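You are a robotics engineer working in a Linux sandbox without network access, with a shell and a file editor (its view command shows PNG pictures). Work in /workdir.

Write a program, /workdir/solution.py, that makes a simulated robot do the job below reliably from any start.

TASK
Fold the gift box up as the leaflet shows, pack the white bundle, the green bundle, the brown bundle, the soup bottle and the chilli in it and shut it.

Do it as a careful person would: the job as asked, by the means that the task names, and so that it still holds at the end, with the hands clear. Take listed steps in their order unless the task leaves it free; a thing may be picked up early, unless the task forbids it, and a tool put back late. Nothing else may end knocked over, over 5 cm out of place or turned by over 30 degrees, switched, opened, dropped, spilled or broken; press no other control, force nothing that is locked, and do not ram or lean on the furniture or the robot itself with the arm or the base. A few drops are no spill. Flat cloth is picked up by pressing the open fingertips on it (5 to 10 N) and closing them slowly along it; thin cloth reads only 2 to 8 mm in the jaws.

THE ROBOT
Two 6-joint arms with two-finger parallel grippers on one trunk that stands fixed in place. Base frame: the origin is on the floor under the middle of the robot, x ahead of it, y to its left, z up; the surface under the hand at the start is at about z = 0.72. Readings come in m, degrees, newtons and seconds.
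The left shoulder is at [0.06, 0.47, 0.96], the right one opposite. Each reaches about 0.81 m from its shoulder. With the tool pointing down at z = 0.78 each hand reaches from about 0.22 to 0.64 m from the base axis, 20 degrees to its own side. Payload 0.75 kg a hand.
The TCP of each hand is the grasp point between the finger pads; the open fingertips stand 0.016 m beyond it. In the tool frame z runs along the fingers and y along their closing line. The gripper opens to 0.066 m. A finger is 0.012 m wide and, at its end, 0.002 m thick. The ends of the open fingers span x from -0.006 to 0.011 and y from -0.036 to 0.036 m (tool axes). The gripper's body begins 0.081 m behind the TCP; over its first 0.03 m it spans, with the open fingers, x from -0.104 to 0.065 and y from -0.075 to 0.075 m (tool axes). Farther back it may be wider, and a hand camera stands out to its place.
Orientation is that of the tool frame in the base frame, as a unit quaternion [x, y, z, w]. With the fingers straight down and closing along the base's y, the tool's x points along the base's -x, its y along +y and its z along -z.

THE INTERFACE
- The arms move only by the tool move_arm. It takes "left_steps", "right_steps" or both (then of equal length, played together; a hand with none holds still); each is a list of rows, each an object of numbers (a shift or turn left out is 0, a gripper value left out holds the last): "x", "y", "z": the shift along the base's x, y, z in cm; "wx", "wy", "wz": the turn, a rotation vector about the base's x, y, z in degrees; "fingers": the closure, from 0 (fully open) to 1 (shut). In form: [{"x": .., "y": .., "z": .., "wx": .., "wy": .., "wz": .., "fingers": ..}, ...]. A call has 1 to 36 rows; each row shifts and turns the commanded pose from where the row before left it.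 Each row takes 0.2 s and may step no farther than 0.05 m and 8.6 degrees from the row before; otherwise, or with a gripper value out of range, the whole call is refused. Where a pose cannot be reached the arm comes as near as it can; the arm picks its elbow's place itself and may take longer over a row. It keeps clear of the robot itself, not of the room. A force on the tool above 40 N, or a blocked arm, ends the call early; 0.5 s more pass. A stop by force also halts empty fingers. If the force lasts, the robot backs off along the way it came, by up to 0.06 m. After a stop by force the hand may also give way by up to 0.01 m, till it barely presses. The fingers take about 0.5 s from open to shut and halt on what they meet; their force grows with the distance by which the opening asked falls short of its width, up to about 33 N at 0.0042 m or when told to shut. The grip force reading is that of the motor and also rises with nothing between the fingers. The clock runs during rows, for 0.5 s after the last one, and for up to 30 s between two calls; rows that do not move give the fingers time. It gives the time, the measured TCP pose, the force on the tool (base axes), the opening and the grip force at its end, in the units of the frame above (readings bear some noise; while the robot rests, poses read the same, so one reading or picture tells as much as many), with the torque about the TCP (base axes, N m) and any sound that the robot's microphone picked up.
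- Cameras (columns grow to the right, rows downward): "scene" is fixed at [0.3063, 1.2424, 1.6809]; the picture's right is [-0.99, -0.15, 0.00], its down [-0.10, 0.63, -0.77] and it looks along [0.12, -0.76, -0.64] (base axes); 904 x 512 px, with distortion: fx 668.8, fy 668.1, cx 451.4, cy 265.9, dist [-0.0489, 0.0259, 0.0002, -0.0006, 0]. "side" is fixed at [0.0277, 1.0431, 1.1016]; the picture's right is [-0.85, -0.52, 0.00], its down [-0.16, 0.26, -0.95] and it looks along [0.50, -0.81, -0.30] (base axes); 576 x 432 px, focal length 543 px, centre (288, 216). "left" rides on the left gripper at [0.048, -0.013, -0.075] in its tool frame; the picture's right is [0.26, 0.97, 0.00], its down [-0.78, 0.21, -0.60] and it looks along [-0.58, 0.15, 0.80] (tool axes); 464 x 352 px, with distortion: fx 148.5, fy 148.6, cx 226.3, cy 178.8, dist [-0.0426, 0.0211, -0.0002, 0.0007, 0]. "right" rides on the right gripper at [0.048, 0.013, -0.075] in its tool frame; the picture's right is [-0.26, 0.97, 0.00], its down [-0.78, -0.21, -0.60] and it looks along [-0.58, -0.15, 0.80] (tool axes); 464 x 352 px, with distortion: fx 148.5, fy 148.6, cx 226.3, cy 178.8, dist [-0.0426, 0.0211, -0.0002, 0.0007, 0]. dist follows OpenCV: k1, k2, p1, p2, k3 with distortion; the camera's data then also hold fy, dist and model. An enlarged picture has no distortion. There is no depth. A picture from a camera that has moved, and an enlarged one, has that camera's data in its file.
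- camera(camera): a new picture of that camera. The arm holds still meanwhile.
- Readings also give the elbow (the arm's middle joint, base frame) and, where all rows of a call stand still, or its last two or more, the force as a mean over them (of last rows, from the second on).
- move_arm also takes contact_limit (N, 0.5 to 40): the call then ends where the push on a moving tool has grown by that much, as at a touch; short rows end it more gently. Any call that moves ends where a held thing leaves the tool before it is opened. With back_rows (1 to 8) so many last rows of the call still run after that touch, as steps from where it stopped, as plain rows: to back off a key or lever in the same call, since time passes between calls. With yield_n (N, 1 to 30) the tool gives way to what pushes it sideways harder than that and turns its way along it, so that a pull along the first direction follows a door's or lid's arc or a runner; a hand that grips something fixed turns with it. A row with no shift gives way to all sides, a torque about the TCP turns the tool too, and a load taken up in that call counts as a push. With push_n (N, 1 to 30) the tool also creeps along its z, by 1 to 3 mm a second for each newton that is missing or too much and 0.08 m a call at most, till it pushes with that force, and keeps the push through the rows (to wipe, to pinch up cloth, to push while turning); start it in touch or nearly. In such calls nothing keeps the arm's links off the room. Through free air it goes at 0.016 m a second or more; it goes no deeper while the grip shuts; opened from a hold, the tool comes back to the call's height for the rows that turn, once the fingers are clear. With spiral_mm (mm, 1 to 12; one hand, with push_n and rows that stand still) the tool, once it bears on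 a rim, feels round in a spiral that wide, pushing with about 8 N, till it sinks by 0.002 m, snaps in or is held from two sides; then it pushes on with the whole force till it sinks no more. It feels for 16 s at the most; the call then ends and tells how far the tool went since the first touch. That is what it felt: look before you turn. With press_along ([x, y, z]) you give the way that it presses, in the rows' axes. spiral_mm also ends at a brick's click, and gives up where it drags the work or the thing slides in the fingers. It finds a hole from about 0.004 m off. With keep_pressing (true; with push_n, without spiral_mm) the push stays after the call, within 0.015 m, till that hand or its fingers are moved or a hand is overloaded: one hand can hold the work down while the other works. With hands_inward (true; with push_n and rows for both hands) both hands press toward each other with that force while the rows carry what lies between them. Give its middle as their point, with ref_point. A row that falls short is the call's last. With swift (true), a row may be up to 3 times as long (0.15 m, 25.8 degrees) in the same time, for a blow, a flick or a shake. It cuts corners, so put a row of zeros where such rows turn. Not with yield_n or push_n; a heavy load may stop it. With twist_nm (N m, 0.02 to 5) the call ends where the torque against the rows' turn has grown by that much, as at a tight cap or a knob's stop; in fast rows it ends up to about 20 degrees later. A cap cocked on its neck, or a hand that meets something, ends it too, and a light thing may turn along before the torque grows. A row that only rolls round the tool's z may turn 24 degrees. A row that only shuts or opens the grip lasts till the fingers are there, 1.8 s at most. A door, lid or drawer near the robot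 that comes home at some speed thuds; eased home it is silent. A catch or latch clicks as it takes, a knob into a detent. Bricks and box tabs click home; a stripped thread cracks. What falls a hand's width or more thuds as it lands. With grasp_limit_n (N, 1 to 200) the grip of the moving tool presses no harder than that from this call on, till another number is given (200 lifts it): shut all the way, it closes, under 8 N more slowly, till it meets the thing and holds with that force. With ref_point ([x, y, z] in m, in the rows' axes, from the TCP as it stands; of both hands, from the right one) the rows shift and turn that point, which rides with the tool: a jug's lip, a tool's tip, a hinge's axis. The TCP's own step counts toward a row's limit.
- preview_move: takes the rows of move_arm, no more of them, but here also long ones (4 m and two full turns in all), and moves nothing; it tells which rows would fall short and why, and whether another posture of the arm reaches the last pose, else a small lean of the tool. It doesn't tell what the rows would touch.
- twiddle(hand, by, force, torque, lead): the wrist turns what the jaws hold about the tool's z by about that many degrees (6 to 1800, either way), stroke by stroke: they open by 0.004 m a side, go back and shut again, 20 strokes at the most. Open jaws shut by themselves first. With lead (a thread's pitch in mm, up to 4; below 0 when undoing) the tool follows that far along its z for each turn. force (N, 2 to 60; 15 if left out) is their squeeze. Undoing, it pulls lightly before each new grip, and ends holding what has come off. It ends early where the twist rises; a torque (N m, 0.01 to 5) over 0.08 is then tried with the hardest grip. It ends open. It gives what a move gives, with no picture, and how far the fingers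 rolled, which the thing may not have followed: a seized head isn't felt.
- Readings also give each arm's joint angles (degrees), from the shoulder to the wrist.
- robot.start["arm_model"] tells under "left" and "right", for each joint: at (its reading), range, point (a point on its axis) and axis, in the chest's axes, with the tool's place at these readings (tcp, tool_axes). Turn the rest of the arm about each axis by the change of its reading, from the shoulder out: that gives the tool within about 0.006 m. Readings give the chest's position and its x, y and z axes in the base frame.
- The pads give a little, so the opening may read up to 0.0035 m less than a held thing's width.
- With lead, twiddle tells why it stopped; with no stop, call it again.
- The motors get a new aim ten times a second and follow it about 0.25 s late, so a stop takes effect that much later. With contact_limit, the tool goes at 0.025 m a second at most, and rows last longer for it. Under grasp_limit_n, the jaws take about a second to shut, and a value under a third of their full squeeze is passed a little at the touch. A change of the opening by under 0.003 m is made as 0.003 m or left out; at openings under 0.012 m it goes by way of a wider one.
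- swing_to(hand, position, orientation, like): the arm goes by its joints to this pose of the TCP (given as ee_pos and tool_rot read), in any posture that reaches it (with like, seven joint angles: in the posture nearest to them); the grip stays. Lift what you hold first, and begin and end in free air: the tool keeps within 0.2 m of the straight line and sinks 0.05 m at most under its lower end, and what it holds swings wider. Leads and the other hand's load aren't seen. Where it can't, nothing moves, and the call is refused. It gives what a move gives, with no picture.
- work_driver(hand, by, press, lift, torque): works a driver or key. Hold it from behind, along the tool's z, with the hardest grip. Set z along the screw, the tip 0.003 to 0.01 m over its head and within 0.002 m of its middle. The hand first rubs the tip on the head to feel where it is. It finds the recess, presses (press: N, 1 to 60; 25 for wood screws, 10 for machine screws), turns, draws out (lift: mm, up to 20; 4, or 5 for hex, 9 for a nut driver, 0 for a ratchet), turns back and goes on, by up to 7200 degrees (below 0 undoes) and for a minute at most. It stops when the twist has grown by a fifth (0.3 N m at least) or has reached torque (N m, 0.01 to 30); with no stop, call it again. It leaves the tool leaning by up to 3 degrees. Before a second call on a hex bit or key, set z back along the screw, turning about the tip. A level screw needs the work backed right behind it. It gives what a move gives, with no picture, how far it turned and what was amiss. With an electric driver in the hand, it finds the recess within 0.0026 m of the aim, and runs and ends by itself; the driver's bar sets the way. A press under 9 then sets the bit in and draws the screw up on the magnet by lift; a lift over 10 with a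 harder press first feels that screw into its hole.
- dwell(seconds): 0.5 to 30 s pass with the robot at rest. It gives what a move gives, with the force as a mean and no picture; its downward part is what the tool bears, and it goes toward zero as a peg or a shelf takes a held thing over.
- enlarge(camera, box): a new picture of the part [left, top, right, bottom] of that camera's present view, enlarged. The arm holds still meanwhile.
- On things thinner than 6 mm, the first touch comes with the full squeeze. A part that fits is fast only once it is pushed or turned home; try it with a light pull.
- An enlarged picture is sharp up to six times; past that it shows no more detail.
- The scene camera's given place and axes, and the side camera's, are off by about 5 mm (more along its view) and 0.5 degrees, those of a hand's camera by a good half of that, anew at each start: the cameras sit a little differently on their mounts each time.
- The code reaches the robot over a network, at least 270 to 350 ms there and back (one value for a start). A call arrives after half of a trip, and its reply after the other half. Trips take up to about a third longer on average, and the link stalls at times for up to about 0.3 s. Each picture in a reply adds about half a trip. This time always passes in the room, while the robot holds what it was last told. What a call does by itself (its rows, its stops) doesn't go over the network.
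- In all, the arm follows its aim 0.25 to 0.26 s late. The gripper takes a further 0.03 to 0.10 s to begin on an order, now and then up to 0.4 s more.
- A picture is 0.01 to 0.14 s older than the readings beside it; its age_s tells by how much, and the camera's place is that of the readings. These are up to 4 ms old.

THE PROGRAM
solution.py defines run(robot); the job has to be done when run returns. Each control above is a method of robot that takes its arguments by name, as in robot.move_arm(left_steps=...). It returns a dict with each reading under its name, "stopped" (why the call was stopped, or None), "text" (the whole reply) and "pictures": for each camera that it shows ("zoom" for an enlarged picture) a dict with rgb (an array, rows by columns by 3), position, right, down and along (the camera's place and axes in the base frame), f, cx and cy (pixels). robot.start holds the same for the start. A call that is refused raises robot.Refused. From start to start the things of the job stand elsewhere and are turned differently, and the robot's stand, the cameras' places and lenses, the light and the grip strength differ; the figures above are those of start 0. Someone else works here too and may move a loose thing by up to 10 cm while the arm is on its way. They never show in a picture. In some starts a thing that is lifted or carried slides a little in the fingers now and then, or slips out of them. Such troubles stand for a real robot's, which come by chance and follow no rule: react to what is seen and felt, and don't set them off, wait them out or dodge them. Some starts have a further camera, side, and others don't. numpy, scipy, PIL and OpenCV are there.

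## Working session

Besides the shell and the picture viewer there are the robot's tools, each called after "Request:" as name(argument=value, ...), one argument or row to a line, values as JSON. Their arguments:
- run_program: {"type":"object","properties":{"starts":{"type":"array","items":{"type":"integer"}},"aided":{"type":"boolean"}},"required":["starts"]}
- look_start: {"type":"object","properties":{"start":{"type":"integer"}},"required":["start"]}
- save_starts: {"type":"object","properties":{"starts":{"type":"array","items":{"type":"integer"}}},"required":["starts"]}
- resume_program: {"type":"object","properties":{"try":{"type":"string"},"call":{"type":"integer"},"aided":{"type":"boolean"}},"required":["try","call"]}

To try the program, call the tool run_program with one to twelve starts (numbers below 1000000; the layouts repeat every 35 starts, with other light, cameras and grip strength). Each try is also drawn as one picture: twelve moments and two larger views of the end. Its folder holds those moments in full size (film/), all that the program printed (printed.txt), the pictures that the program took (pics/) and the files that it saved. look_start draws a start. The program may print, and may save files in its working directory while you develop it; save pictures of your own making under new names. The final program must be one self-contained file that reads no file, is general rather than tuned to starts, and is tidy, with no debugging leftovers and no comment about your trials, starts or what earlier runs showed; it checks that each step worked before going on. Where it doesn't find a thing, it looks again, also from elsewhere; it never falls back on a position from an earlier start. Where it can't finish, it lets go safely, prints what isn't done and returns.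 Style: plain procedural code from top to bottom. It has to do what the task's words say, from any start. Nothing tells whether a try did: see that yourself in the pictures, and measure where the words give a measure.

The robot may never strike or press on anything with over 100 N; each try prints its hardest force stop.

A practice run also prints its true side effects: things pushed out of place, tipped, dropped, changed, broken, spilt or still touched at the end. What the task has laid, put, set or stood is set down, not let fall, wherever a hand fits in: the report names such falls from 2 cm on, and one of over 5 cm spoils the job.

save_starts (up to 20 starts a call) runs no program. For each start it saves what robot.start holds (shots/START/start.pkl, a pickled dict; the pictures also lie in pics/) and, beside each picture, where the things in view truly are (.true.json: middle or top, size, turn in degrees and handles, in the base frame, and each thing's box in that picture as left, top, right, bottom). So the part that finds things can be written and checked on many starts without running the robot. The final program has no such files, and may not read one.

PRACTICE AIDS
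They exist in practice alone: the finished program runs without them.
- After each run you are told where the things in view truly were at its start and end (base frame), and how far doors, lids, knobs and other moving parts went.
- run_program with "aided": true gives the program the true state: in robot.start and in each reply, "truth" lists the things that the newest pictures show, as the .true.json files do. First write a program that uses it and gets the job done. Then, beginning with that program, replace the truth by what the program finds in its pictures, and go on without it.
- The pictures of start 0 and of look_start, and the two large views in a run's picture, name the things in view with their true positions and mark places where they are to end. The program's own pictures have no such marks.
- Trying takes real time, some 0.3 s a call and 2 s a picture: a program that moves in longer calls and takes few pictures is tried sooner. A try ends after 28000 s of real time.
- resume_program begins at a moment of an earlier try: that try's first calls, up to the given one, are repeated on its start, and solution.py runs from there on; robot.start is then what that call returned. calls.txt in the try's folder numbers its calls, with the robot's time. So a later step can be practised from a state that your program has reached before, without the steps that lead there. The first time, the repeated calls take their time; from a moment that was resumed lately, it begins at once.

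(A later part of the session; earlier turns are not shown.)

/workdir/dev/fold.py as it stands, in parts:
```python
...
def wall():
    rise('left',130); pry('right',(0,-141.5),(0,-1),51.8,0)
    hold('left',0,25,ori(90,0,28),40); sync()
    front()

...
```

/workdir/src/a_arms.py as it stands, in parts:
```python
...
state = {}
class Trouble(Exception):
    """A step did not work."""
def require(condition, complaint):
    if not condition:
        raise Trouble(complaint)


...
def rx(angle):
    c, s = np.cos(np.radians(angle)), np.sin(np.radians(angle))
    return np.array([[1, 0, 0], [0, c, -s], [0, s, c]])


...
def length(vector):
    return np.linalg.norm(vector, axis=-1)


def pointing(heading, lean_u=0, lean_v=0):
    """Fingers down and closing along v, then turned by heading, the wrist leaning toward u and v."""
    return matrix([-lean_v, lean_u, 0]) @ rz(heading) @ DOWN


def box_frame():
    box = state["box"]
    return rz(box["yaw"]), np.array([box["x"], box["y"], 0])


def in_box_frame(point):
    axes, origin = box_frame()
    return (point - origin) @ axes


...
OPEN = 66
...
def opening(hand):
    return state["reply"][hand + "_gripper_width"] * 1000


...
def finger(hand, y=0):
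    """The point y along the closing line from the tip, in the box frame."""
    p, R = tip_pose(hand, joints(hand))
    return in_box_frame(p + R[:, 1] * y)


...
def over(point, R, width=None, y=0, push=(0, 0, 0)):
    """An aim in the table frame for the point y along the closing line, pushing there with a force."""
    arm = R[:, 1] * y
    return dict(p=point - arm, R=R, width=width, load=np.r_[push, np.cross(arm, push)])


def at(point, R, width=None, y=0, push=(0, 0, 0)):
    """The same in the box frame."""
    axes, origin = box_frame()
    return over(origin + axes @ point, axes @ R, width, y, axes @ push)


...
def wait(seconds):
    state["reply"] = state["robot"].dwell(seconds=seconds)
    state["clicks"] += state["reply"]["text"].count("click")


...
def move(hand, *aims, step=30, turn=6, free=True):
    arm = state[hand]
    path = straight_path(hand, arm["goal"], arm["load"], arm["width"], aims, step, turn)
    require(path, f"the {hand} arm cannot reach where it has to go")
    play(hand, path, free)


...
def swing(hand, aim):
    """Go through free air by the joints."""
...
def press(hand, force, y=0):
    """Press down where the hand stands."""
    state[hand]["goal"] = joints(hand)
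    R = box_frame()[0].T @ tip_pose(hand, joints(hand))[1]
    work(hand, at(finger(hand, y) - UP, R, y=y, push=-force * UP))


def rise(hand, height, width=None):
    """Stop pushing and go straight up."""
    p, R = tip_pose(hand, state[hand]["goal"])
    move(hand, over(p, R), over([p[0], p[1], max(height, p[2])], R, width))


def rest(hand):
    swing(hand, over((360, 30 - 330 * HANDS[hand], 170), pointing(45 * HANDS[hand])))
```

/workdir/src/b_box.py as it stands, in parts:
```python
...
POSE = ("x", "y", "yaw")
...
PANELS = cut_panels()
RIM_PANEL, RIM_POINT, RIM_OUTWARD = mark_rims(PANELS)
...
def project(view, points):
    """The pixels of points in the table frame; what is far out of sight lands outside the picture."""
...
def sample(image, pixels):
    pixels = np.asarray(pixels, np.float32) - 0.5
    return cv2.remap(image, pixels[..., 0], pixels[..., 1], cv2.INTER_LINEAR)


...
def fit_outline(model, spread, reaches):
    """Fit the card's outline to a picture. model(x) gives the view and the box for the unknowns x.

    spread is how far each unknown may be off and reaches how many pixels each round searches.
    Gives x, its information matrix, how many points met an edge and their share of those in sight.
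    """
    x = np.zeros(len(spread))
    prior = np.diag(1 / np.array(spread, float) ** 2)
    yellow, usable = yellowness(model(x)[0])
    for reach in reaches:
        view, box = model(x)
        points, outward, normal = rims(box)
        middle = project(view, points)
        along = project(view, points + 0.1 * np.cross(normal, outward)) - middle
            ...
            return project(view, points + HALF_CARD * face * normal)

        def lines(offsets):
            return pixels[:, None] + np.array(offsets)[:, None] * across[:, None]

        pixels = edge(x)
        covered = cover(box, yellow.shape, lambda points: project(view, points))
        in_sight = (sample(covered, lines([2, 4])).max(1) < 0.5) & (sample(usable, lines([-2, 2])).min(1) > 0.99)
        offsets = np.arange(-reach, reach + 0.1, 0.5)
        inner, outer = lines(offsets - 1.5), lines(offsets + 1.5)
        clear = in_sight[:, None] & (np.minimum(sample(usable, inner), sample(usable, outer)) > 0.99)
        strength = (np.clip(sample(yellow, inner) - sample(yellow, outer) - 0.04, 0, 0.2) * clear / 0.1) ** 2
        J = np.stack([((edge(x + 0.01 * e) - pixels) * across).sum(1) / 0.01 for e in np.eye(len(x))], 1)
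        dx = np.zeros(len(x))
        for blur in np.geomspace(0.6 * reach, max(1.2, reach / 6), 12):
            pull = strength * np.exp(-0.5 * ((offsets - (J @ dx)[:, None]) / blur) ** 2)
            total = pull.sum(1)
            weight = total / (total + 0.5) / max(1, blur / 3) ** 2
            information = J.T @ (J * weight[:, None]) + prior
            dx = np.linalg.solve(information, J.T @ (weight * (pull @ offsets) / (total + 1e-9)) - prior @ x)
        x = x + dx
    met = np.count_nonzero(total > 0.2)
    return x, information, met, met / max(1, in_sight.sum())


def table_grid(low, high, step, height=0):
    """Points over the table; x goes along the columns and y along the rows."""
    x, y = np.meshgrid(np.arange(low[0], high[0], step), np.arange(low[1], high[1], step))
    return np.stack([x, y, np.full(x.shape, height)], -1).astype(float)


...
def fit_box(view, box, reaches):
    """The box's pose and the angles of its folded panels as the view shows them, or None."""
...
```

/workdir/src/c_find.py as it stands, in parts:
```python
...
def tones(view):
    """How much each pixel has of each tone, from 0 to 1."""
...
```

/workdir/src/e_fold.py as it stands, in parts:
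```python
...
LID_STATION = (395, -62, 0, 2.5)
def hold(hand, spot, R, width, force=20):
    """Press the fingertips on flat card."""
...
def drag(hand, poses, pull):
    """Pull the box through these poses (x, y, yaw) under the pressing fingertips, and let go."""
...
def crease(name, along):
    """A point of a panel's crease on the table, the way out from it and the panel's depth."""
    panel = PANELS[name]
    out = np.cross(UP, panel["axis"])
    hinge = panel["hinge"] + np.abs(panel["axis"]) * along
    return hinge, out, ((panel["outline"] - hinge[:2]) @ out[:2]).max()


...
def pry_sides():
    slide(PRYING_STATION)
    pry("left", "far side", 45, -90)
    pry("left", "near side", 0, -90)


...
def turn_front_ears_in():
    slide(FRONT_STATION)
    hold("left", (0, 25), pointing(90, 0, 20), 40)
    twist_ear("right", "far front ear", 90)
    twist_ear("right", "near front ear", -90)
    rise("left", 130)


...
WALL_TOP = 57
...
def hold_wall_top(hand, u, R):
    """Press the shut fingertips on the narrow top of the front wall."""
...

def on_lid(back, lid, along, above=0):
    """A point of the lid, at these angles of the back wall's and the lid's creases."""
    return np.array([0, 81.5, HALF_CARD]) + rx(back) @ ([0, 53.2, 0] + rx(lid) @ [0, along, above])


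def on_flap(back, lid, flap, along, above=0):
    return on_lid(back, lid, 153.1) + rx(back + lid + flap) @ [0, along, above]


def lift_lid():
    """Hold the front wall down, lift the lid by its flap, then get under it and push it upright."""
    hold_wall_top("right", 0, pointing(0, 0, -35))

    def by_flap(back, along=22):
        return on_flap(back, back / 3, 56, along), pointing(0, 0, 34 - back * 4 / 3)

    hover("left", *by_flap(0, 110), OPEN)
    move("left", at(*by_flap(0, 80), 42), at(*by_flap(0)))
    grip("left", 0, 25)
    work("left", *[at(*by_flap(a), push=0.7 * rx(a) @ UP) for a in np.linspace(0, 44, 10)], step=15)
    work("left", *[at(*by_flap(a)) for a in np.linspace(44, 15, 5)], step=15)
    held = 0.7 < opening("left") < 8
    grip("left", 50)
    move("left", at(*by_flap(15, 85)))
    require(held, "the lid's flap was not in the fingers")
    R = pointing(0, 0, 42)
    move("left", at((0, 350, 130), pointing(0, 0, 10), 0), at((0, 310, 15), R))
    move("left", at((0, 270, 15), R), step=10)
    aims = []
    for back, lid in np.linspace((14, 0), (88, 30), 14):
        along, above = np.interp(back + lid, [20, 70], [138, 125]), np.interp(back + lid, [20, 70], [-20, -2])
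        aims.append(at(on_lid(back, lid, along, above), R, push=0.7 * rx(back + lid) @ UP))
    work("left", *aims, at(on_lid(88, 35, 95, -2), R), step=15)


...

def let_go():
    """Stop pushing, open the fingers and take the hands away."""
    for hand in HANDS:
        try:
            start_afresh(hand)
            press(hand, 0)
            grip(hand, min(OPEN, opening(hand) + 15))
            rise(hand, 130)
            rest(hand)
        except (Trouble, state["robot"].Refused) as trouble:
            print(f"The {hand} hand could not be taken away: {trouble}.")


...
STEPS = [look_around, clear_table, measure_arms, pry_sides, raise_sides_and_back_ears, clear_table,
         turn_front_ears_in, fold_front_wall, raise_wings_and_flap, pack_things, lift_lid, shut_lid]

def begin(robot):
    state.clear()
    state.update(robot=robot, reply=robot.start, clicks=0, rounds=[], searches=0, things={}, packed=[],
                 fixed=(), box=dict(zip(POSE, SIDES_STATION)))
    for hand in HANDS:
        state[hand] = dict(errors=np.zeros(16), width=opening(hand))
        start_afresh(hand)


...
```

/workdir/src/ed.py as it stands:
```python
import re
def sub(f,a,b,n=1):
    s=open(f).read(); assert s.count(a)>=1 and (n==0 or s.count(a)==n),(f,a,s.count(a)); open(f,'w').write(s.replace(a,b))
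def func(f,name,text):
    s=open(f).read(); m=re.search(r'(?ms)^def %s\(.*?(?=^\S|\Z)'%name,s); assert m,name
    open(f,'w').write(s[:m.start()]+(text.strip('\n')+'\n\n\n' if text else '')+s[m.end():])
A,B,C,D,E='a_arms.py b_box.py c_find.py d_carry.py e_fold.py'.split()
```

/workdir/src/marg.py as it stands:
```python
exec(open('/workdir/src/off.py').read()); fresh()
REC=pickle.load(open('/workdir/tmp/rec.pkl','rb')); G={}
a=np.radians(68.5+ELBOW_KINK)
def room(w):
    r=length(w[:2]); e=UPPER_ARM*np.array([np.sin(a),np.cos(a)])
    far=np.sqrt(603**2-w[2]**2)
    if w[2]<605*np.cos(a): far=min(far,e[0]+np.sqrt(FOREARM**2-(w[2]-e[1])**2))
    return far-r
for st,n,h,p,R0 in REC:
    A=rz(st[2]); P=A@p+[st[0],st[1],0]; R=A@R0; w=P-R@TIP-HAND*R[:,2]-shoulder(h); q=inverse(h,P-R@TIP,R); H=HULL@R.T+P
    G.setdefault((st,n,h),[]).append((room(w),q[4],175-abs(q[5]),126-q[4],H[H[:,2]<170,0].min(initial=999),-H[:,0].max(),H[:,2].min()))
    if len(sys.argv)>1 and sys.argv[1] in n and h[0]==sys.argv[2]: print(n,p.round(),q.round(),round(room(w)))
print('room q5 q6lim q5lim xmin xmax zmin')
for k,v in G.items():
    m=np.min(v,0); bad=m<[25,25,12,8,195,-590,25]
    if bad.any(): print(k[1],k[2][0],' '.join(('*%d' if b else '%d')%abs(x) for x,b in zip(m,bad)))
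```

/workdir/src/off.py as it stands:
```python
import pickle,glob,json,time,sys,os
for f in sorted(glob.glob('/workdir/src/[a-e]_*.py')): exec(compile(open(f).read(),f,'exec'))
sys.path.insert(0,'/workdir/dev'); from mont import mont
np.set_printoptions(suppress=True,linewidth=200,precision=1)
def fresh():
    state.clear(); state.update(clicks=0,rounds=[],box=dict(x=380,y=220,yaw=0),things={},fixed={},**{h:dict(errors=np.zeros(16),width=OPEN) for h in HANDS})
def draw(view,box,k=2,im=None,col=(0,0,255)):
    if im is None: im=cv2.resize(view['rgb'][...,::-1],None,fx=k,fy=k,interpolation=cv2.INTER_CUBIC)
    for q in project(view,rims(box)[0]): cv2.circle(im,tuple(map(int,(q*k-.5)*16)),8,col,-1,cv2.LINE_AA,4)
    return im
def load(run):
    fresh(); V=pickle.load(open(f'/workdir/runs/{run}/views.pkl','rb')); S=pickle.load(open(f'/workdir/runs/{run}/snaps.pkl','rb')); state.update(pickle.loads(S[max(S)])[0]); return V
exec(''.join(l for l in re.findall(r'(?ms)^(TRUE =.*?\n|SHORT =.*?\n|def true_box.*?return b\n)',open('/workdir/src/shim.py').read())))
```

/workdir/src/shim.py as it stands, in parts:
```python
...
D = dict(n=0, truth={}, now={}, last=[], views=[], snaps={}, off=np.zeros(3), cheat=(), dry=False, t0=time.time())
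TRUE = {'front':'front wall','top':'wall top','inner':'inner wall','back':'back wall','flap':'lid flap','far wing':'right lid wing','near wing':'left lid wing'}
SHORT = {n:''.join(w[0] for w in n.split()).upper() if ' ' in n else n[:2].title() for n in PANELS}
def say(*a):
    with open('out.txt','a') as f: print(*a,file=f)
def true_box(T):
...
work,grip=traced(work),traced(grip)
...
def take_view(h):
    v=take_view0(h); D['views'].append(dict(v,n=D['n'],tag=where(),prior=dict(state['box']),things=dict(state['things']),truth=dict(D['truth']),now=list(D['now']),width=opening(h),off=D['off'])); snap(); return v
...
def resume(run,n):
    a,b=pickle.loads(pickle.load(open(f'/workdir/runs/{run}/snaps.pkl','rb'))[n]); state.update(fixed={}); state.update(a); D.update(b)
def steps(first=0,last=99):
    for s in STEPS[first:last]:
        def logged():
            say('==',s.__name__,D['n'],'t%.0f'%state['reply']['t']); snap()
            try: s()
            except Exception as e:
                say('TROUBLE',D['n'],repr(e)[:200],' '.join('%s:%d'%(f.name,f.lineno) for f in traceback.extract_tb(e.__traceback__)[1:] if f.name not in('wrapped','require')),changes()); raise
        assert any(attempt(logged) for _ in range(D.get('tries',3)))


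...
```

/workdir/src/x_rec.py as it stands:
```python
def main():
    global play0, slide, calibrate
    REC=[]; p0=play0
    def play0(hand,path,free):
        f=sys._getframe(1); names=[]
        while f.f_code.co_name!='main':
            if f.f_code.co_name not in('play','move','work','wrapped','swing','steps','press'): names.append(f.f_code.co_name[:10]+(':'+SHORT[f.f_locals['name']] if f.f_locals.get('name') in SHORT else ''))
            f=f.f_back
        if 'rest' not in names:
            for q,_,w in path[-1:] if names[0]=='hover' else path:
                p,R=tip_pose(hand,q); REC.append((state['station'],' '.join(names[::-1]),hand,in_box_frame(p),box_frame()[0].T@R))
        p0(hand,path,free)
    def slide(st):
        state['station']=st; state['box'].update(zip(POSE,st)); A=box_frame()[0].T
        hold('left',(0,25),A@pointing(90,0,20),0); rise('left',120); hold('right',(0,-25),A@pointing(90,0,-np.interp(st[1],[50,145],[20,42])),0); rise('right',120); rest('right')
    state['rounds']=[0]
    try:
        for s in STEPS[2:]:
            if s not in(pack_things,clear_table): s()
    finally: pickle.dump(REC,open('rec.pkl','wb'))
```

```bash
cd /workdir/src; cat > t6.py <<'E'
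exec(open('off.py').read())
ims=[]
for run in ('065_start4','065_start0'):
    V=load(run)
    for tag in ('hold_wall','lid_is'):
        vs=[v for v in V if v['tag'].startswith(tag) and v['hand']=='right']; v=vs[0]; print(run,v['n'],v['tag'],v['place'])
        ims.append(draw(v,v['prior'],1.5))
cv2.imwrite('/workdir/tmp/m.png',np.vstack([np.hstack(ims[:2]),np.hstack(ims[2:])]))
E
python3 t6.py; awk '/^899/{p=1} p' /workdir/runs/065_start0/out.txt | grep -E "Li|TROU|==" | cut -c1-130 | head -40
```

```text
065_start4 729 hold_wall:4 [ 348.3 -189.9  196.2]
065_start4 774 lid_is_do:5 [ 385.6 -258.4  273.3]
065_start0 849 hold_wall:4 [ 352.2 -190.3  194.7]
065_start0 934 lid_is_do:5 [ 392.1 -276.5  269.6]
903 lower_lid:5 L(-2 59 55.4) e(-2 3 -11) f(-1 2 4) w65.6 [406,-78,2,t0] Ba86 Li78 Fl90 FBE89 NBE89
926 shut_lid:19 R(2 -58 93.7) e(2 30 26) f(-3 -9 -18) w0.0 [406,-83,2,t0] In84 Ba90 Li73 Fl96 FBE90 NBE90
928 lower_lid:5 L(-2 57 45.3) e(-2 3 -7) f(1 -1 -2) w65.6 [410,-185,2,t0] Fr90 Li61 Fl56
TROUBLE 945 Trouble('the lid does not stay down') shut_lid:1454 [410,-67,5,t0] To92 In87 Li37 Fl55 Ba36
== shut_lid 953 t2159
955 lower_lid:5 L(0 58 80.8) e(0 -2 9) f(0 0 -5) w65.2 [413,-71,5,t0] Ba90 Li52
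959 lower_lid:8 L(2 58 78.2) e(2 -2 7) f(-1 2 -15) w64.0 [414,-73,5,t0] Li51
963 lower_lid:5 L(2 59 74.3) e(2 2 8) f(0 -1 -9) w65.0 [414,-74,4,t0] Ba85 Li59 Fl56 FBE89 NBE89
964 lower_lid:8 L(2 58 74.2) e(2 2 8) f(1 -2 -12) w65.0 Li60
969 shut_lid:15 R(3 -67 98.4) e(3 -6 0) f(0 3 -2) w65.4 Ba84 Li62 Fl133
971 lower_lid:5 L(2 60 73.4) e(2 4 8) f(4 -8 -24) w66.0 Li63
972 shut_lid:17 R(1 -71 94.9) e(1 -10 -6) f(1 5 4) w64.8 [414,-74,5,t0] Li65 Fl133
973 lower_lid:5 L(2 59 72.0) e(2 4 8) f(3 -6 -23) w66.0 Li66 Fl132
974 shut_lid:17 R(2 -75 87.8) e(2 -12 -5) f(2 5 3) w64.8 [415,-74,5,t0] Li67 Fl131
975 lower_lid:5 L(3 59 70.8) e(3 4 8) f(3 -6 -23) w66.0 [415,-73,5,t0] Li68 Fl129
976 shut_lid:17 R(3 -77 79.9) e(3 -13 -6) f(1 5 4) w64.4 [415,-72,5,t0] Ba85 Li70 Fl127
977 lower_lid:5 L(3 59 68.9) e(3 4 8) f(3 -6 -23) w66.0 Li71 Fl126
978 shut_lid:17 R(3 -80 70.7) e(3 -14 -6) f(1 5 4) w64.4 [415,-70,5,t0] Li73 Fl123
979 lower_lid:5 L(4 60 67.6) e(4 5 8) f(3 -6 -24) w65.8 Ba86 Li74 Fl122
980 shut_lid:17 R(3 -82 66.3) e(3 -15 -7) f(1 6 4) w64.4 Li75 Fl121
982 shut_lid:19 R(2 -90 67.8) e(2 -2 0) f(0 0 0) w66.0 [413,-66,6,t0] Ba88 Li92 Fl88 FBE90 NBE90
984 lower_lid:5 L(-3 57 50.7) e(-3 3 -1) f(1 -1 -4) w65.6 Ba89 Li93 FW90 NW91
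DONE 995 t2365 {'x': 413, 'y': -67, 'yaw': 6, 'Fr': 90, 'To': 92, 'In': 87, 'Li': 89, 'Fl': 90, 'FFE': 90, 'NS': 90, 'NFE': 90, 'N
```

View /workdir/tmp/m.png

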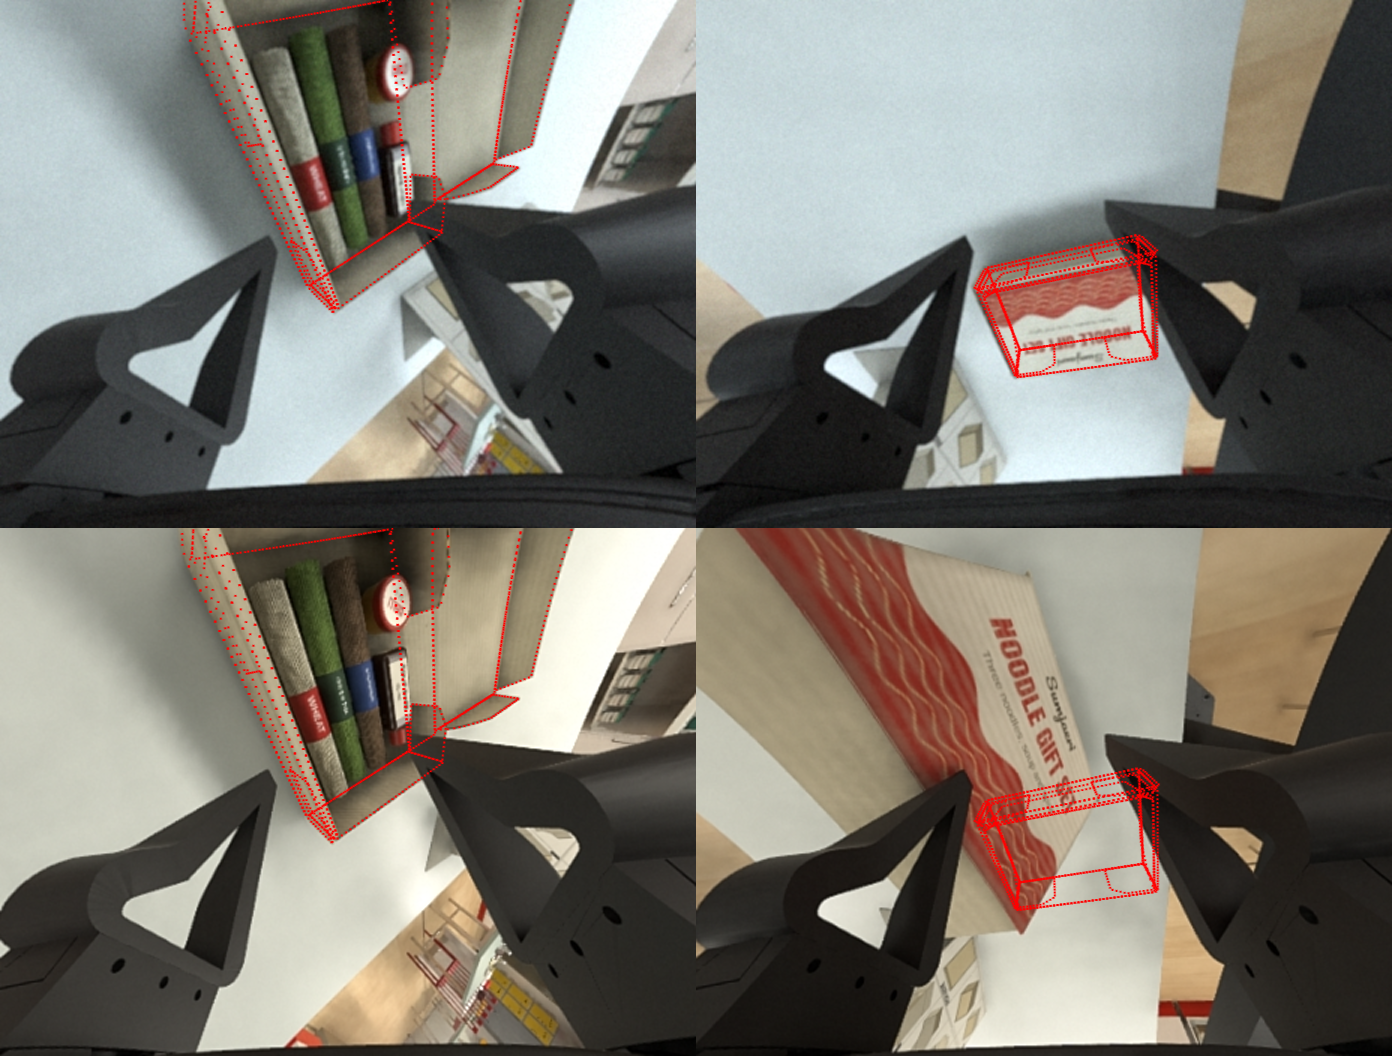

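```bash
cd /workdir/src; cp -r /workdir/src /workdir/tmp/src_065; python3 - <<'E'
from ed import *
sub(B,'''        offsets = np.arange(-reach, reach + 0.1, 0.5)
''','''        in_sight &= np.array([name not in state["loose"] for name in PANELS])[RIM_PANEL]
        offsets = np.arange(-reach, reach + 0.1, 0.5)
''')
sub(E,'''                 fixed=(), box=''','''                 fixed=(), loose=(), box=''')
sub('off.py','fixed={},','fixed={},loose=(),')
sub('shim.py','state.update(fixed={})','state.update(fixed={},loose=())')
E
cat > t7.py <<'E'
exec(open('off.py').read())
f0=fit_outline
def fit_outline(*a):
    global Q; r=f0(*a); Q=r[2:]; return r
for s in (0,2,4,5,7,8):
    V=load(f'065_start{s}'); n0=int([l for l in open(f'/workdir/runs/065_start{s}/out.txt') if '== pack' in l][0].split()[2]); n1=int([l for l in open(f'/workdir/runs/065_start{s}/out.txt') if '== shut' in l][0].split()[2])
    state['fixed']=("front", "top", "inner", "far side", "near side", "far front ear", "near front ear"); state['loose']=("back","lid","flap","far wing","near wing"); out=[]
    for v in V:
        if n0<v['n']<n1 and v['hand']=='right' and v['tag'][:5] in('aim_i','bring','hold_'):
            b=fit_box(v,v['prior'],(12,5,3)); t=true_box(v['truth'])
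            out.append('%d/%.2f'%Q+(str((np.array([b[k]-t[k] for k in POSE])-v['off']).round().astype(int).tolist()).replace(' ','') if b else 'NONE'))
    print(s,*out)
E
python3 t7.py
```

```text
0 49/0.88[-1,-2,-1] 101/1.00[-1,-2,-1] 55/0.92[-1,-2,-1] 93/0.99[-1,-2,-1] 58/0.98[-1,-2,0] 84/1.00[-1,-2,-1] 57/0.97[-2,-3,0] 85/1.00[-1,-2,0] 85/0.93[-1,-1,-1] 117/0.99[-2,-1,0] 123/1.00[-2,-1,-1]
2 42/0.88[-1,-1,0] 101/1.00[0,-2,0] 52/0.93[-1,-2,0] 94/1.00[0,-2,0] 55/0.96[0,-2,0] 87/1.00[0,-2,0] 51/0.96[-1,-2,0] 83/1.00[0,-2,0] 37/1.00[0,0,0] 41/1.00[0,0,0] 81/0.99[0,0,0]
4 52/0.90[-1,-1,0] 101/0.99[0,-1,0] 54/0.92[-1,-2,-1] 92/0.99[0,-2,0] 58/0.94[-2,-1,0] 86/0.99[-1,-2,-1] 54/0.86[12,-2,0] 82/1.00[-2,-2,0] 88/0.93[-1,-1,-1] 129/0.99[-1,0,0] 124/0.99[0,1,0]
5 54/0.90[-1,-1,-1] 101/1.00[0,-2,-1] 52/0.90[-1,-3,-1] 96/1.00[-1,-2,-1] 52/0.93[-2,-2,-1] 89/1.00[-1,-2,-1] 45/0.87[-2,-2,-1] 81/1.00[-2,-1,0] 36/1.00[-1,0,-1] 39/1.00[-1,0,-1] 127/0.99[-1,0,-1]
7 54/0.90[1,-2,0] 100/1.00[-2,-1,0] 53/0.91[-2,-1,0] 93/0.99[-2,-2,0] 56/0.92[-2,-2,0] 90/1.00[-1,-2,0] 54/0.95[-1,-2,0] 79/1.00[-1,-2,0] 94/0.82[0,0,1] 126/0.99[-1,0,0] 122/1.00[-4,0,0]
8 52/0.90[-1,-1,0] 102/0.99[-2,-2,0] 54/0.92[-1,-2,0] 94/1.00[-1,-2,0] 59/0.94[-1,-2,0] 87/0.99[-1,-2,0] 53/0.85[16,-2,0] 82/1.00[0,-1,0] 45/0.83[-1,-2,0] 81/1.00[-1,-2,0] 40/1.00[0,0,0] 44/1.00[-1,-1,0] 126/1.00[-3,0,0]
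```

```bash
cd /workdir/src; python3 - <<'E'
from ed import *
sub(B,'''        in_sight &= np.array([name not in state["loose"] for name in PANELS])[RIM_PANEL]
''','')
sub(B,'''    met = np.count_nonzero(total > 0.2)
    return x, information, met, met / max(1, in_sight.sum())
''','''    met = total[in_sight & np.array([name not in state["loose"] for name in PANELS])[RIM_PANEL]] > 0.2
    return x, information, met.sum(), met.sum() / max(1, len(met))
''')
sub(B,'''how many points met an edge and their share of those in sight.
''','''how many points met an edge and their share of those in sight;
    loose panels, whose angles are only guessed, are not counted.
''')
func(E,'lift_lid','''
def raise_lid():
    """Pull the lid upright by its flap, keeping it taut so that the bend goes into the back wall's crease."""
    def by_flap(back, along=22, taut=0):
        lean = np.interp(back, [0, 44, 100], [34, -10, 5])
        pull = taut * rx(back) @ [0, np.interp(back, [0, 60], [3, 7]), 1]
        return at(on_flap(back, 0, 90 - back - lean, along) + [-40, 0, 0], pointing(0, 0, lean), push=pull)

    hold("right", (-40, 12), pointing(0, 0, -20), 0, 22)
    start = state["box"].get("back", 0)
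    swing("left", dict(by_flap(start, 110), width=42))
    move("left", by_flap(start, 80), by_flap(start))
    grip("left", 0, 25)
    for back in np.linspace(start, 100, 5)[1:]:
        work("left", *[by_flap(angle, taut=1) for angle in np.linspace(start, back, 6)], step=15)
        require(0.7 < opening("left") < 8, "the lid's flap is not in the fingers")
        state["loose"], state["box"]["back"], start = LID_PANELS, 0.43 * (back - 20), back
    wait(10)
    work("left", *map(by_flap, np.linspace(100, 40, 10)), step=15)
    grip("left", 55)
    state["box"].update(lid=3, flap=40)
    move("left", by_flap(40, 100))
    rest("left")
    rise("right", 130)


def astride(lid, v=84.3, z=45, push=(0, 0, 0)):
    """The left hand with one fingertip behind the back wall, at v and z, and the other on the lid."""
    R = pointing(0, 0, 92.7 - 0.9 * lid)
    return at([0, v, z] - OPEN * R[:, 1], R, OPEN, -OPEN / 2, push)


def push_lid_over():
    """Hold the box by its front wall, get under the lid and push it up and over."""
    for _ in range(2):
        hold_wall_top("right", 0, pointing(0, 0, -42))
        if length(box_frame()[1][:2] - LID_STATION[:2]) < 30:
            break
        drag("right", [(*LID_STATION[:2], state["box"]["yaw"])], 4)
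''')
E
grep -n "def push_lid_over" e_fold.py
```

```text
362:def push_lid_over():
```

```bash
cd /workdir/src; python3 - <<'E'
from ed import *
s=open(E).read()
a=s.index('def astride(lid, v=84.3'); b=s.index('def let_go():')
s=s[:a]+'''def astride(lid, push, v=BEHIND_BACK, z=45):
    """The left hand with one fingertip behind the back wall, at v and z, and the other on the lid."""
    R = pointing(0, 0, 92.7 - 0.9 * lid)
    return at([0, v, z] - OPEN * R[:, 1], R, OPEN, -OPEN / 2, push)


def felt_lid():
    """The lid's angle, from the left finger that bears on it."""
    upper, lower = finger("left", -OPEN / 2), finger("left", OPEN / 2)
    return 89.5 - np.degrees(np.arctan2(upper[2] - WALL_TOP, lower[1] - 2 - upper[1]))


def lower_lid(lid, down, ahead):
    """Rock the left hand till the lid has this angle, pressing harder while it lags. Gives that force."""
    work("left", astride(lid, (0, -ahead, -down)), turn=3)
    while felt_lid() < lid - 2.5 and down < 13:
        down += 2
        work("left", astride(lid, (0, -ahead, -down)))
    return down


def push_lid_over():
    """Hold the box by its front wall, get under the lid and push it up and half over the box."""
    R, low = pointing(0, 0, -42), pointing(0, 0, 68)
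    hold_wall_top("right", 0, R)
    if length(box_frame()[1][:2] - LID_STATION[:2]) > 30:
        drag("right", [(*LID_STATION[:2], state["box"]["yaw"])], 4)
        hold_wall_top("right", 0, R)
    press("right", 20)
    swing("left", at((0, 380, 130), pointing(0, 0, 30), 0))
    move("left", at((0, 350, 50), low), at((0, 250, 50), low))
    work("left", at((0, 229, 86), low), at((0, 179, 141), low, OPEN, -OPEN / 2), astride(27, (0, -1, 0), 165, 42),
         astride(27, (0, -2, 0), 110, 42), astride(27, (0, -3, -1), z=38), step=12)
    require(finger("left", OPEN / 2)[1] < BEHIND_BACK + 12, "the back wall did not come up")
    lower_lid(56, 2, 2)
    require(felt_lid() > 50, "the lid's wings did not go in")
    lower_lid(56, 2, 0)
    press("right", 0)
    move("right", at((0, -85, 66), R), at((0, -160, 90), R))


def tuck_flap():
    """Lower the lid step by step, while the right hand bends the flap in past the front wall."""
    R, force = pointing(0, 0, -35), 2

    def bending(lid, flap, force):
        point = on_flap(89, lid, flap, np.interp(lid, [70, 80], [28, 19]), -3)
        point[1] += np.clip(finger("left", OPEN / 2)[1] - BEHIND_BACK, -3, 6)
        return at(point, R, push=(0, force, 0))

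    def bend(*aims):
        work("right", *aims, step=5)
        return np.clip(force + 0.4 * (in_box_frame(aims[-1]["p"]) - finger("right"))[1], 1, 7)

    lower_lid(62, 2, 0)
    move("right", at((0, -160, 170), R), bending(55, 0, 0))
    force = bend(*[bending(62, flap, force * (flap > 70)) for flap in np.linspace(0, 110, 12)])
    for flap in (110, 119, 128):
        down = lower_lid(62, 2, force / 2)
        for lid in range(62, 81, 3):
            force = bend(bending(min(lid, felt_lid() + 5), flap, force))
            down = lower_lid(lid, down, force / 2)
            if felt_lid() < lid - 3.5:
                break
        else:
            work("right", at((0, -88, 68), R), step=4)
            move("right", at((0, -150, 120), R))
            return
    raise Trouble("the lid's flap does not pass the front wall")


def lid_is_down():
    """Whether, seen from the front, the lid's red print begins right behind the front wall."""
    swing("right", at((0, -170, 170), pointing(90, 0, 10), OPEN))
    view = take_view("right")
    axes, origin = box_frame()
    band = origin + table_grid((-70, -58), (70, -52), 2, WALL_TOP) @ axes.T
    return sample(tones(view)["red"], project(view, band)).mean() > 0.3


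def shut_lid():
    push_lid_over()
    tuck_flap()
    lower_lid(93, 4, 0)
    require(felt_lid() > 88, "the lid does not go down")
    rise("left", 120)
    rest("left")
    wait(10)
    require(lid_is_down(), "the lid does not stay down")
    rest("right")


'''+s[b:]
s=s.replace('def on_lid(back','''LID_PANELS = ("back", "lid", "flap", "far wing", "near wing")
BEHIND_BACK = 84.3  # v of a fingertip that touches the upright back wall


def on_lid(back''').replace('raise_wings_and_flap, pack_things, lift_lid, shut_lid]','raise_wings_and_flap, raise_lid, pack_things, shut_lid]')
open(E,'w').write(s)
sub('dry.py',"'lift_lid'","'raise_lid'")
sub('shim.py','def steps(','''def resume_any(*options):
    for run,n in options:
        if abs(pickle.loads(pickle.load(open(f'/workdir/runs/{run}/snaps.pkl','rb'))[n])[0]['reply']['t']-state['robot'].start['t'])<3: return resume(run,n)
    raise KeyError(state['robot'].start['t'])
def steps(''')
E
./mk x_rec.py; P=TROUBLE python3 dry.py 9; python3 marg.py;  python3 marg.py push_lid l | awk 'NR%3==1' | head -24; python3 marg.py raise_lid l | awk 'NR%5==1' | head -12
```

```text
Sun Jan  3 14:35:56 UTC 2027

9 DONE 415 t961 {'x': 399, 'y': 111, 'yaw': 15, 'Fr': 0, 'To': 0, 'In': 0, 'Ba': 0, 'FS': 0, 'FFE': 0, 'NS': 0, 'NBE': 0, 'NFE': 0}
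room q5 q6lim q5lim xmin xmax zmin
pry_sides slide hold r *4 35 106 83 332 482 26
pry_sides slide rise r *4 35 106 81 332 482 26
pry_sides pry:FS hover l 47 76 119 49 999 *611 188
pry_sides pry:FS l *23 27 116 52 384 *621 52
pry_sides pry:NS l 103 32 119 50 *184 422 52
raise_side fold_up:NS push_over:NS l 150 27 26 79 *190 439 80
raise_side fold_up:FS push_over:FS l 46 43 47 62 347 *597 80
turn_front twist_ear:FFE r *22 61 61 53 383 574 126
raise_wing pry:FW hover l 47 76 116 49 999 *595 188
raise_wing pry:FW l *22 25 114 52 372 *605 50
raise_wing pry:NW l 126 26 112 52 *184 417 50
raise_wing hold r *24 38 38 78 279 430 34
raise_wing:NW fold_up:NW push_over:NW l 199 *21 46 83 204 442 80
raise_wing:FW rise r *24 38 36 74 279 429 34
raise_lid l *15 30 117 34 289 477 58
shut_lid push_lid_o l 136 50 103 56 329 515 *16
shut_lid push_lid_o [-35. 416. 164.] [ 19.   2. 120.   4.  58. -24.] 262
shut_lid push_lid_o [-32. 399. 148.] [ 15.   5. 120.  16.  56. -23.] 260
shut_lid push_lid_o [-20. 386. 138.] [ 11.   9. 120.  28.  53. -21.] 258
shut_lid push_lid_o [  0. 380. 130.] [  7.  12. 121.  40.  50. -20.] 257
shut_lid push_lid_o [ -0. 367.  96.] [  2.  23. 123.  63.  54. -47.] 259
shut_lid push_lid_o [  0. 354.  61.] [ -2.  38. 121.  77.  65. -67.] 231
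shut_lid push_lid_o [ -0. 300.  50.] [  5.  43. 119.  88.  67. -71.] 213
shut_lid push_lid_o [  0. 245.  59.] [ 14.  42. 118.  96.  64. -68.] 209
shut_lid push_lid_o [ -0. 229.  86.] [ 17.  38. 118.  96.  63. -64.] 219
shut_lid push_lid_o [ -0. 201. 104.] [ 21.  35. 117.  98.  61. -60.] 218
shut_lid push_lid_o [  0. 176.  95.] [ 25.  38. 114. 101.  59. -60.] 204
shut_lid push_lid_o [  0. 153.  73.] [ 28.  43. 111. 105.  58. -62.] 183
shut_lid push_lid_o [  0. 120.  73.] [ 32.  44. 106. 108.  56. -60.] 166
shut_lid push_lid_o [ 0. 89. 71.] [ 36.  46. 102. 109.  53. -58.] 148
shut_lid push_lid_o lower_lid [-0. 71. 69.] [ 38.  46.  99. 107.  49. -53.] 139
shut_lid push_lid_o lower_lid [ 0. 67. 68.] [ 40.  44.  97.  96.  40. -40.] 139
shut_lid push_lid_o lower_lid [ 0. 63. 68.] [ 42.  42.  93.  78.  34. -21.] 131
shut_lid push_lid_o lower_lid [ 0. 60. 67.] [44. 42. 89. 63. 33. -6.] 123
pry_sides slide rise r *4 35 106 81 332 482 26
pry_sides pry:NS l 103 32 119 50 *184 422 52
turn_front twist_ear:FFE r *22 61 61 53 383 574 126
raise_wing pry:NW l 126 26 112 52 *184 417 50
raise_wing:FW rise r *24 38 36 74 279 429 34
raise_lid [-40. 413. 161.] [ 20.   2. 121.   4.  58. -25.] 265
raise_lid [-52. 374. 127.] [ 16.   7. 125.  25.  51. -28.] 277
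raise_lid [-46. 352. 103.] [ 13.  12. 129.  46.  45. -31.] 291
raise_lid [-40. 316.  44.] [ 18.  24. 129.  67.  35. -42.] 279
raise_lid [-40. 296.  48.] [ 25.  22. 125.  52.  31. -20.] 267
raise_lid [-40. 281.  93.] [ 34.  16. 117.  18.  40.  20.] 241
raise_lid [-40. 262. 127.] [ 41.  17. 107.   4.  53.  38.] 202
raise_lid [-40. 230. 163.] [48. 22. 91. -6. 73. 50.] 142
raise_lid [-40. 204. 187.] [50. 24. 83. -5. 79. 51.] 116
raise_lid [-40. 167. 210.] [52. 27. 74. -3. 83. 52.] 90
raise_lid [-40. 134. 223.] [54. 31. 65. -1. 86. 54.] 67
raise_lid [-40.  91. 229.] [56. 37. 53.  1. 89. 56.] 40
```

```bash
cd /workdir/src; cat > x_in.py <<'E'
def main():
    resume_any(('065_start8',751),('065_start4',623),('065_start0',742),('065_start2',604),('065_start5',578))
    D['tries']=1
    steps(9)
    for _ in range(3):
        b=true_box(D['now']); say('end',*['%s%.1f'%(k,b[k]) for k in('back','lid','flap') if k in b]); wait(30)
E
./mk x_in.py
```

```text
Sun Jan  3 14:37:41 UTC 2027
```

Request:
resume_program(
  try="065_start8",
  call=751,
  aided=true,
)

```text
start 8: the program ran to its end; ended at 2154 s after 196 calls; force stops 0; side effects: none; picture: runs/066_start8/film.png
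truly, at the start (base frame, m): gift box middle [0.403, 0.135, 0.721], turned -14.0 degrees; white bundle middle [0.651, -0.158, 0.73], turned 1.0 degrees; gift box inside top [0.403, 0.137, 0.723], turned -14.0 degrees; green bundle middle [0.363, -0.097, 0.73], turned 5.0 degrees; brown bundle middle [0.292, -0.243, 0.73], turned -85.0 degrees; soup bottle middle [0.568, -0.072, 0.732], turned 10.0 degrees; chilli middle [0.394, -0.284, 0.733], turned -145.0 degrees; gift box front wall middle [0.376, 0.03, 0.721], turned to -0.0 degrees (shut 90.0, open 0.0); gift box wall top middle [0.369, 0.001, 0.721], turned to -0.0 degrees (shut 90.0, open 0.0); gift box left front ear middle [0.252, 0.062, 0.721], turned to -0.0 degrees (shut 90.0, open 0.0); gift box inner wall middle [0.362, -0.027, 0.721], turned to -0.0 degrees (shut 90.0, open 0.0); gift box left side middle [0.278, 0.166, 0.721], turned to 0.0 degrees (shut 90.0, open 0.0); gift box right front ear middle [0.501, 0.0, 0.721], turned to -0.0 degrees (shut 90.0, open 0.0); gift box right side middle [0.527, 0.104, 0.721], turned to 0.0 degrees (shut 90.0, open 0.0); gift box back wall middle [0.429, 0.24, 0.721], turned to -0.0 degrees (shut 90.0, open 0.0); gift box left back ear middle [0.305, 0.27, 0.721], turned to 0.0 degrees (shut 90.0, open 0.0)
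truly, at the end (base frame, m): gift box middle [0.4, -0.05, 0.721], turned 0.0 degrees; white bundle middle [0.401, -0.097, 0.733], turned -179.0 degrees; gift box inside top [0.4, -0.048, 0.723], turned 0.0 degrees; green bundle middle [0.399, -0.07, 0.733], turned -180.0 degrees; brown bundle middle [0.398, -0.041, 0.733], turned -1.0 degrees; soup bottle middle [0.427, -0.001, 0.735], turned -178.0 degrees; chilli middle [0.346, 0.002, 0.736], turned -85.0 degrees; gift box wall top middle [0.4, -0.128, 0.774], turned to 93.9 degrees (shut 90.0, open 0.0); gift box front wall middle [0.4, -0.131, 0.748], turned to 89.5 degrees (shut 90.0, open 0.0); gift box left front ear middle [0.328, -0.128, 0.748], turned to 89.6 degrees (shut 90.0, open 0.0); gift box inner wall middle [0.4, -0.124, 0.748], turned to 85.3 degrees (shut 90.0, open 0.0); gift box right front ear middle [0.472, -0.128, 0.748], turned to 89.6 degrees (shut 90.0, open 0.0); gift box left side middle [0.298, -0.05, 0.748], turned to 89.7 degrees (shut 90.0, open 0.0); gift box lid flap middle [0.399, 0.017, 0.932], turned to -0.5 degrees (shut 90.0, open 0.0); gift box right side middle [0.501, -0.049, 0.748], turned to 89.7 degrees (shut 90.0, open 0.0); gift box left lid wing middle [0.303, 0.022, 0.834], turned to 92.4 degrees (shut 90.0, open 0.0)
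truly, parts that move: gift box front wall turns from 90 (shut) to 0 (open) degrees: -0 at the start, -0.1 to 90.5 on the way, 89.5 at the end; gift box wall top turns from 90 (shut) to 0 (open) degrees: -0 at the start, -0.2 to 97.8 on the way, 93.9 at the end; gift box left front ear turns from 90 (shut) to 0 (open) degrees: -0 at the start, -68.8 to 154.6 on the way, 89.6 at the end; gift box inner wall turns from 90 (shut) to 0 (open) degrees: -0 at the start, -0 to 109.5 on the way, 85.3 at the end; gift box left side turns from 90 (shut) to 0 (open) degrees: 0 at the start, 0 to 157.9 on the way, 89.7 at the end; gift box right front ear turns from 90 (shut) to 0 (open) degrees: -0 at the start, -76.9 to 154.5 on the way, 89.6 at the end; gift box right side turns from 90 (shut) to 0 (open) degrees: 0 at the start, 0 to 160.5 on the way, 89.7 at the end; gift box back wall turns from 90 (shut) to 0 (open) degrees: -0 at the start, -0.7 to 90.5 on the way, 80.1 at the end
Trouble: the lid does not stay down.
```

```bash
cd /workdir; N=200 dev/last | grep -v "spot\|plan\|take:\|set_down" | cut -c1-140
```

```text
/workdir/runs/066_start8
== raise_lid 751 t1750
754 hold:2 see r 166/0.97 [-0.7 -1.1 -0. ] 
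756 hold:4 R(-41 12 5.7) e(-1 0 3) f(0 0 -3) w0.0 [395,-53,-1,t0] Fr90 To93 In86 FBE82 FFE90 NS90 NBE84 NFE90
757 hold:5 R(-41 13 5.1) e(0 0 0) f(1 2 -24) w0.0 
760 raise_lid:11 L(-40 300 17.2) e(0 0 -3) f(-1 1 2) w1.9 Fl56 NW93
761 raise_lid:13 L(-41 272 108.4) e(-1 0 -2) f(0 4 5) w1.9 Li9 Fl52 Ba20
762 raise_lid:13 L(-42 211 177.9) e(-2 0 -3) f(1 2 8) w1.9 Ba45 Li8 Fl45 NBE86
763 raise_lid:13 L(-43 134 217.9) e(-3 0 -5) f(1 0 11) w1.8 Ba71 Li7 Fl15 NBE88
764 raise_lid:13 L(-44 44 219.3) e(-4 -4 -7) f(1 -2 11) w1.9 Ba90 Li14 Fl-18 NBE90
766 raise_lid:17 L(-41 235 157.1) e(-1 -2 1) f(1 0 -2) w1.8 Ba41 Li2 Fl53 NBE86
767 raise_lid:18 L(-39 238 156.3) e(1 0 0) f(0 0 0) w54.8 Ba42 Fl13
== pack_things 770 t1811
781 aim_into_:2 see r 52/0.90 [-0.9 -1.  -0.3] NBE82/86 FBE80/86
790 bring:36 see r 104/1.00 [-1.2 -2.  -0.2] NBE82/86 FBE80/86
801 aim_into_:2 see r 55/0.93 [-0.8 -2.2 -0.5] NBE82/86 FBE80/86
810 bring:36 see r 94/1.00 [-0.4 -2.2 -0.3] NBE82/86 FBE80/86
822 aim_into_:2 see r 57/0.95 [-0.6 -2.1 -0.1] NBE82/86 FBE80/86 Ba37/41
831 bring:36 see r 86/0.99 [-0.2 -1.8 -0.2] NBE82/86 FBE79/86 Ba37/41
842 aim_into_:2 see r 54/0.86 [20.4 -2.5  0. ] NBE82/86 FBE79/86 Ba37/41 Li4/-0
851 bring:36 see r 78/1.00 [1.9 0.2 0.3] NBE82/86 FBE80/86 Li4/-0
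862 aim_into_:2 see r 62/0.98 [ 0.9 -2.3 -0.1] NBE77/86 FBE75/85
871 bring:36 see r 86/0.99 [ 0.5 -2.  -0.2] NBE76/86 FBE74/85
882 aim_into_:2 see r 40/1.00 [ 0.3 -2.1 -0.1] NBE76/86 FBE79/85 Ba34/37
891 bring:36 see r 48/1.00 [ 0.3  0.1 -0.2] NBE76/86 Fl30/11
== shut_lid 891 t2036
895 hold_wall:4 see r 111/0.99 [-2.3  1.1 -0.1] Fl31/11
897 hold_wall:6 R(0 -75 58.5) e(0 4 4) f(-2 -3 -6) w0.0 FBE86
898 hold_wall:8 R(1 -73 57.1) e(1 2 0) f(-4 -4 -8) w0.0 Fr89
899 push_lid_:7 R(1 -71 56.7) e(0 2 1) f(-2 -3 -18) w0.0 Fr90 In86
902 push_lid_:10 L(-1 72 68.3) e(-1 0 0) f(1 -4 -2) w65.9 [398,-50,0,t0] To94 In85 Ba90 Li27 FBE90 NBE90
903 lower_lid:2 L(0 62 63.8) e(0 3 -3) f(0 -2 0) w65.8 Li55
904 lower_lid:2 L(0 63 63.9) e(0 3 -3) f(0 0 0) w65.8 
905 push_lid_:16 R(2 -70 56.3) e(0 1 1) f(0 0 -1) w0.0 
907 lower_lid:2 L(1 61 62.4) e(1 3 -2) f(1 -2 -1) w66.0 [398,-52,0,t0] Li60 Fl-1
909 bend:1 R(-6 -50 104.5) e(-6 6 3) f(0 0 -1) w0.0 [399,-49,0,t0] Ba88 Li74 Fl8
910 lower_lid:2 L(-1 59 61.4) e(-1 1 -3) f(0 -1 0) w66.0 Li73
911 bend:1 R(-3 -54 104.5) e(-3 4 3) f(1 1 -2) w0.0 Ba89 Li72
912 lower_lid:2 L(-2 59 61.5) e(-2 1 -3) f(0 -1 0) w66.0 
913 bend:1 R(-1 -57 96.7) e(-1 3 2) f(1 1 -2) w0.0 Ba90 Li74
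914 lower_lid:2 L(-2 58 59.4) e(-2 1 -4) f(0 0 0) w66.0 
915 bend:1 R(-2 -59 89.7) e(-2 4 3) f(1 1 -3) w0.0 Li77
916 lower_lid:2 L(-3 57 58.6) e(-3 1 -4) f(-1 1 1) w66.0 
917 bend:1 R(-2 -60 82.9) e(-2 4 3) f(1 1 -3) w0.0 Li80
918 lower_lid:2 L(-3 56 57.7) e(-3 1 -3) f(0 0 0) w66.0 
919 bend:1 R(-3 -61 77.3) e(-3 4 2) f(1 1 -3) w0.0 Li82
920 lower_lid:2 L(-3 55 55.9) e(-3 0 -4) f(0 0 1) w66.0 
921 bend:1 R(-3 -63 72.4) e(-3 4 3) f(0 1 -3) w0.0 Li84
922 lower_lid:2 L(-2 54 54.6) e(-2 0 -4) f(0 0 0) w66.0 
923 bend:1 R(-2 -65 67.5) e(-2 3 3) f(0 0 -1) w0.0 Li86
924 lower_lid:2 L(-3 53 53.3) e(-3 0 -3) f(0 0 0) w66.0 
925 tuck_flap:24 R(0 -89 68.4) e(0 -1 0) f(1 1 -1) w0.0 
927 lower_lid:2 L(0 52 53.0) e(0 0 3) f(1 -2 -7) w65.6 Li88 NW92
928 lower_lid:5 L(0 51 53.0) e(0 0 3) f(1 -2 -9) w65.6 [400,-49,0,t0] Li89 Fl-2
929 lower_lid:5 L(0 51 53.0) e(0 0 3) f(1 -2 -11) w65.6 [400,-50,0,t0]
930 lower_lid:5 L(0 51 52.9) e(0 0 3) f(1 -2 -13) w65.8 
931 lower_lid:5 L(0 52 52.9) e(0 0 3) f(1 -2 -15) w66.0 Fl-3
932 lower_lid:5 L(0 52 52.9) e(0 0 3) f(1 -2 -17) w66.0 
TROUBLE 939 Trouble('the lid does not stay down') shut_lid:1489 
940 let_go:5 L(-33 419 168.6) e(0 1 0) f(-1 0 1) w66.0 
941 let_go:6 L(-33 419 168.6) e(0 1 0) f(-1 0 1) w66.0 
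944 let_go:5 R(0 -170 169.5) e(0 1 -1) f(0 0 0) w66.0 
945 let_go:6 R(1 -170 169.4) e(0 1 -1) f(0 0 0) w66.0 
FAIL 947 AssertionError() steps:1653 
Trouble: the lid does not stay down.
```

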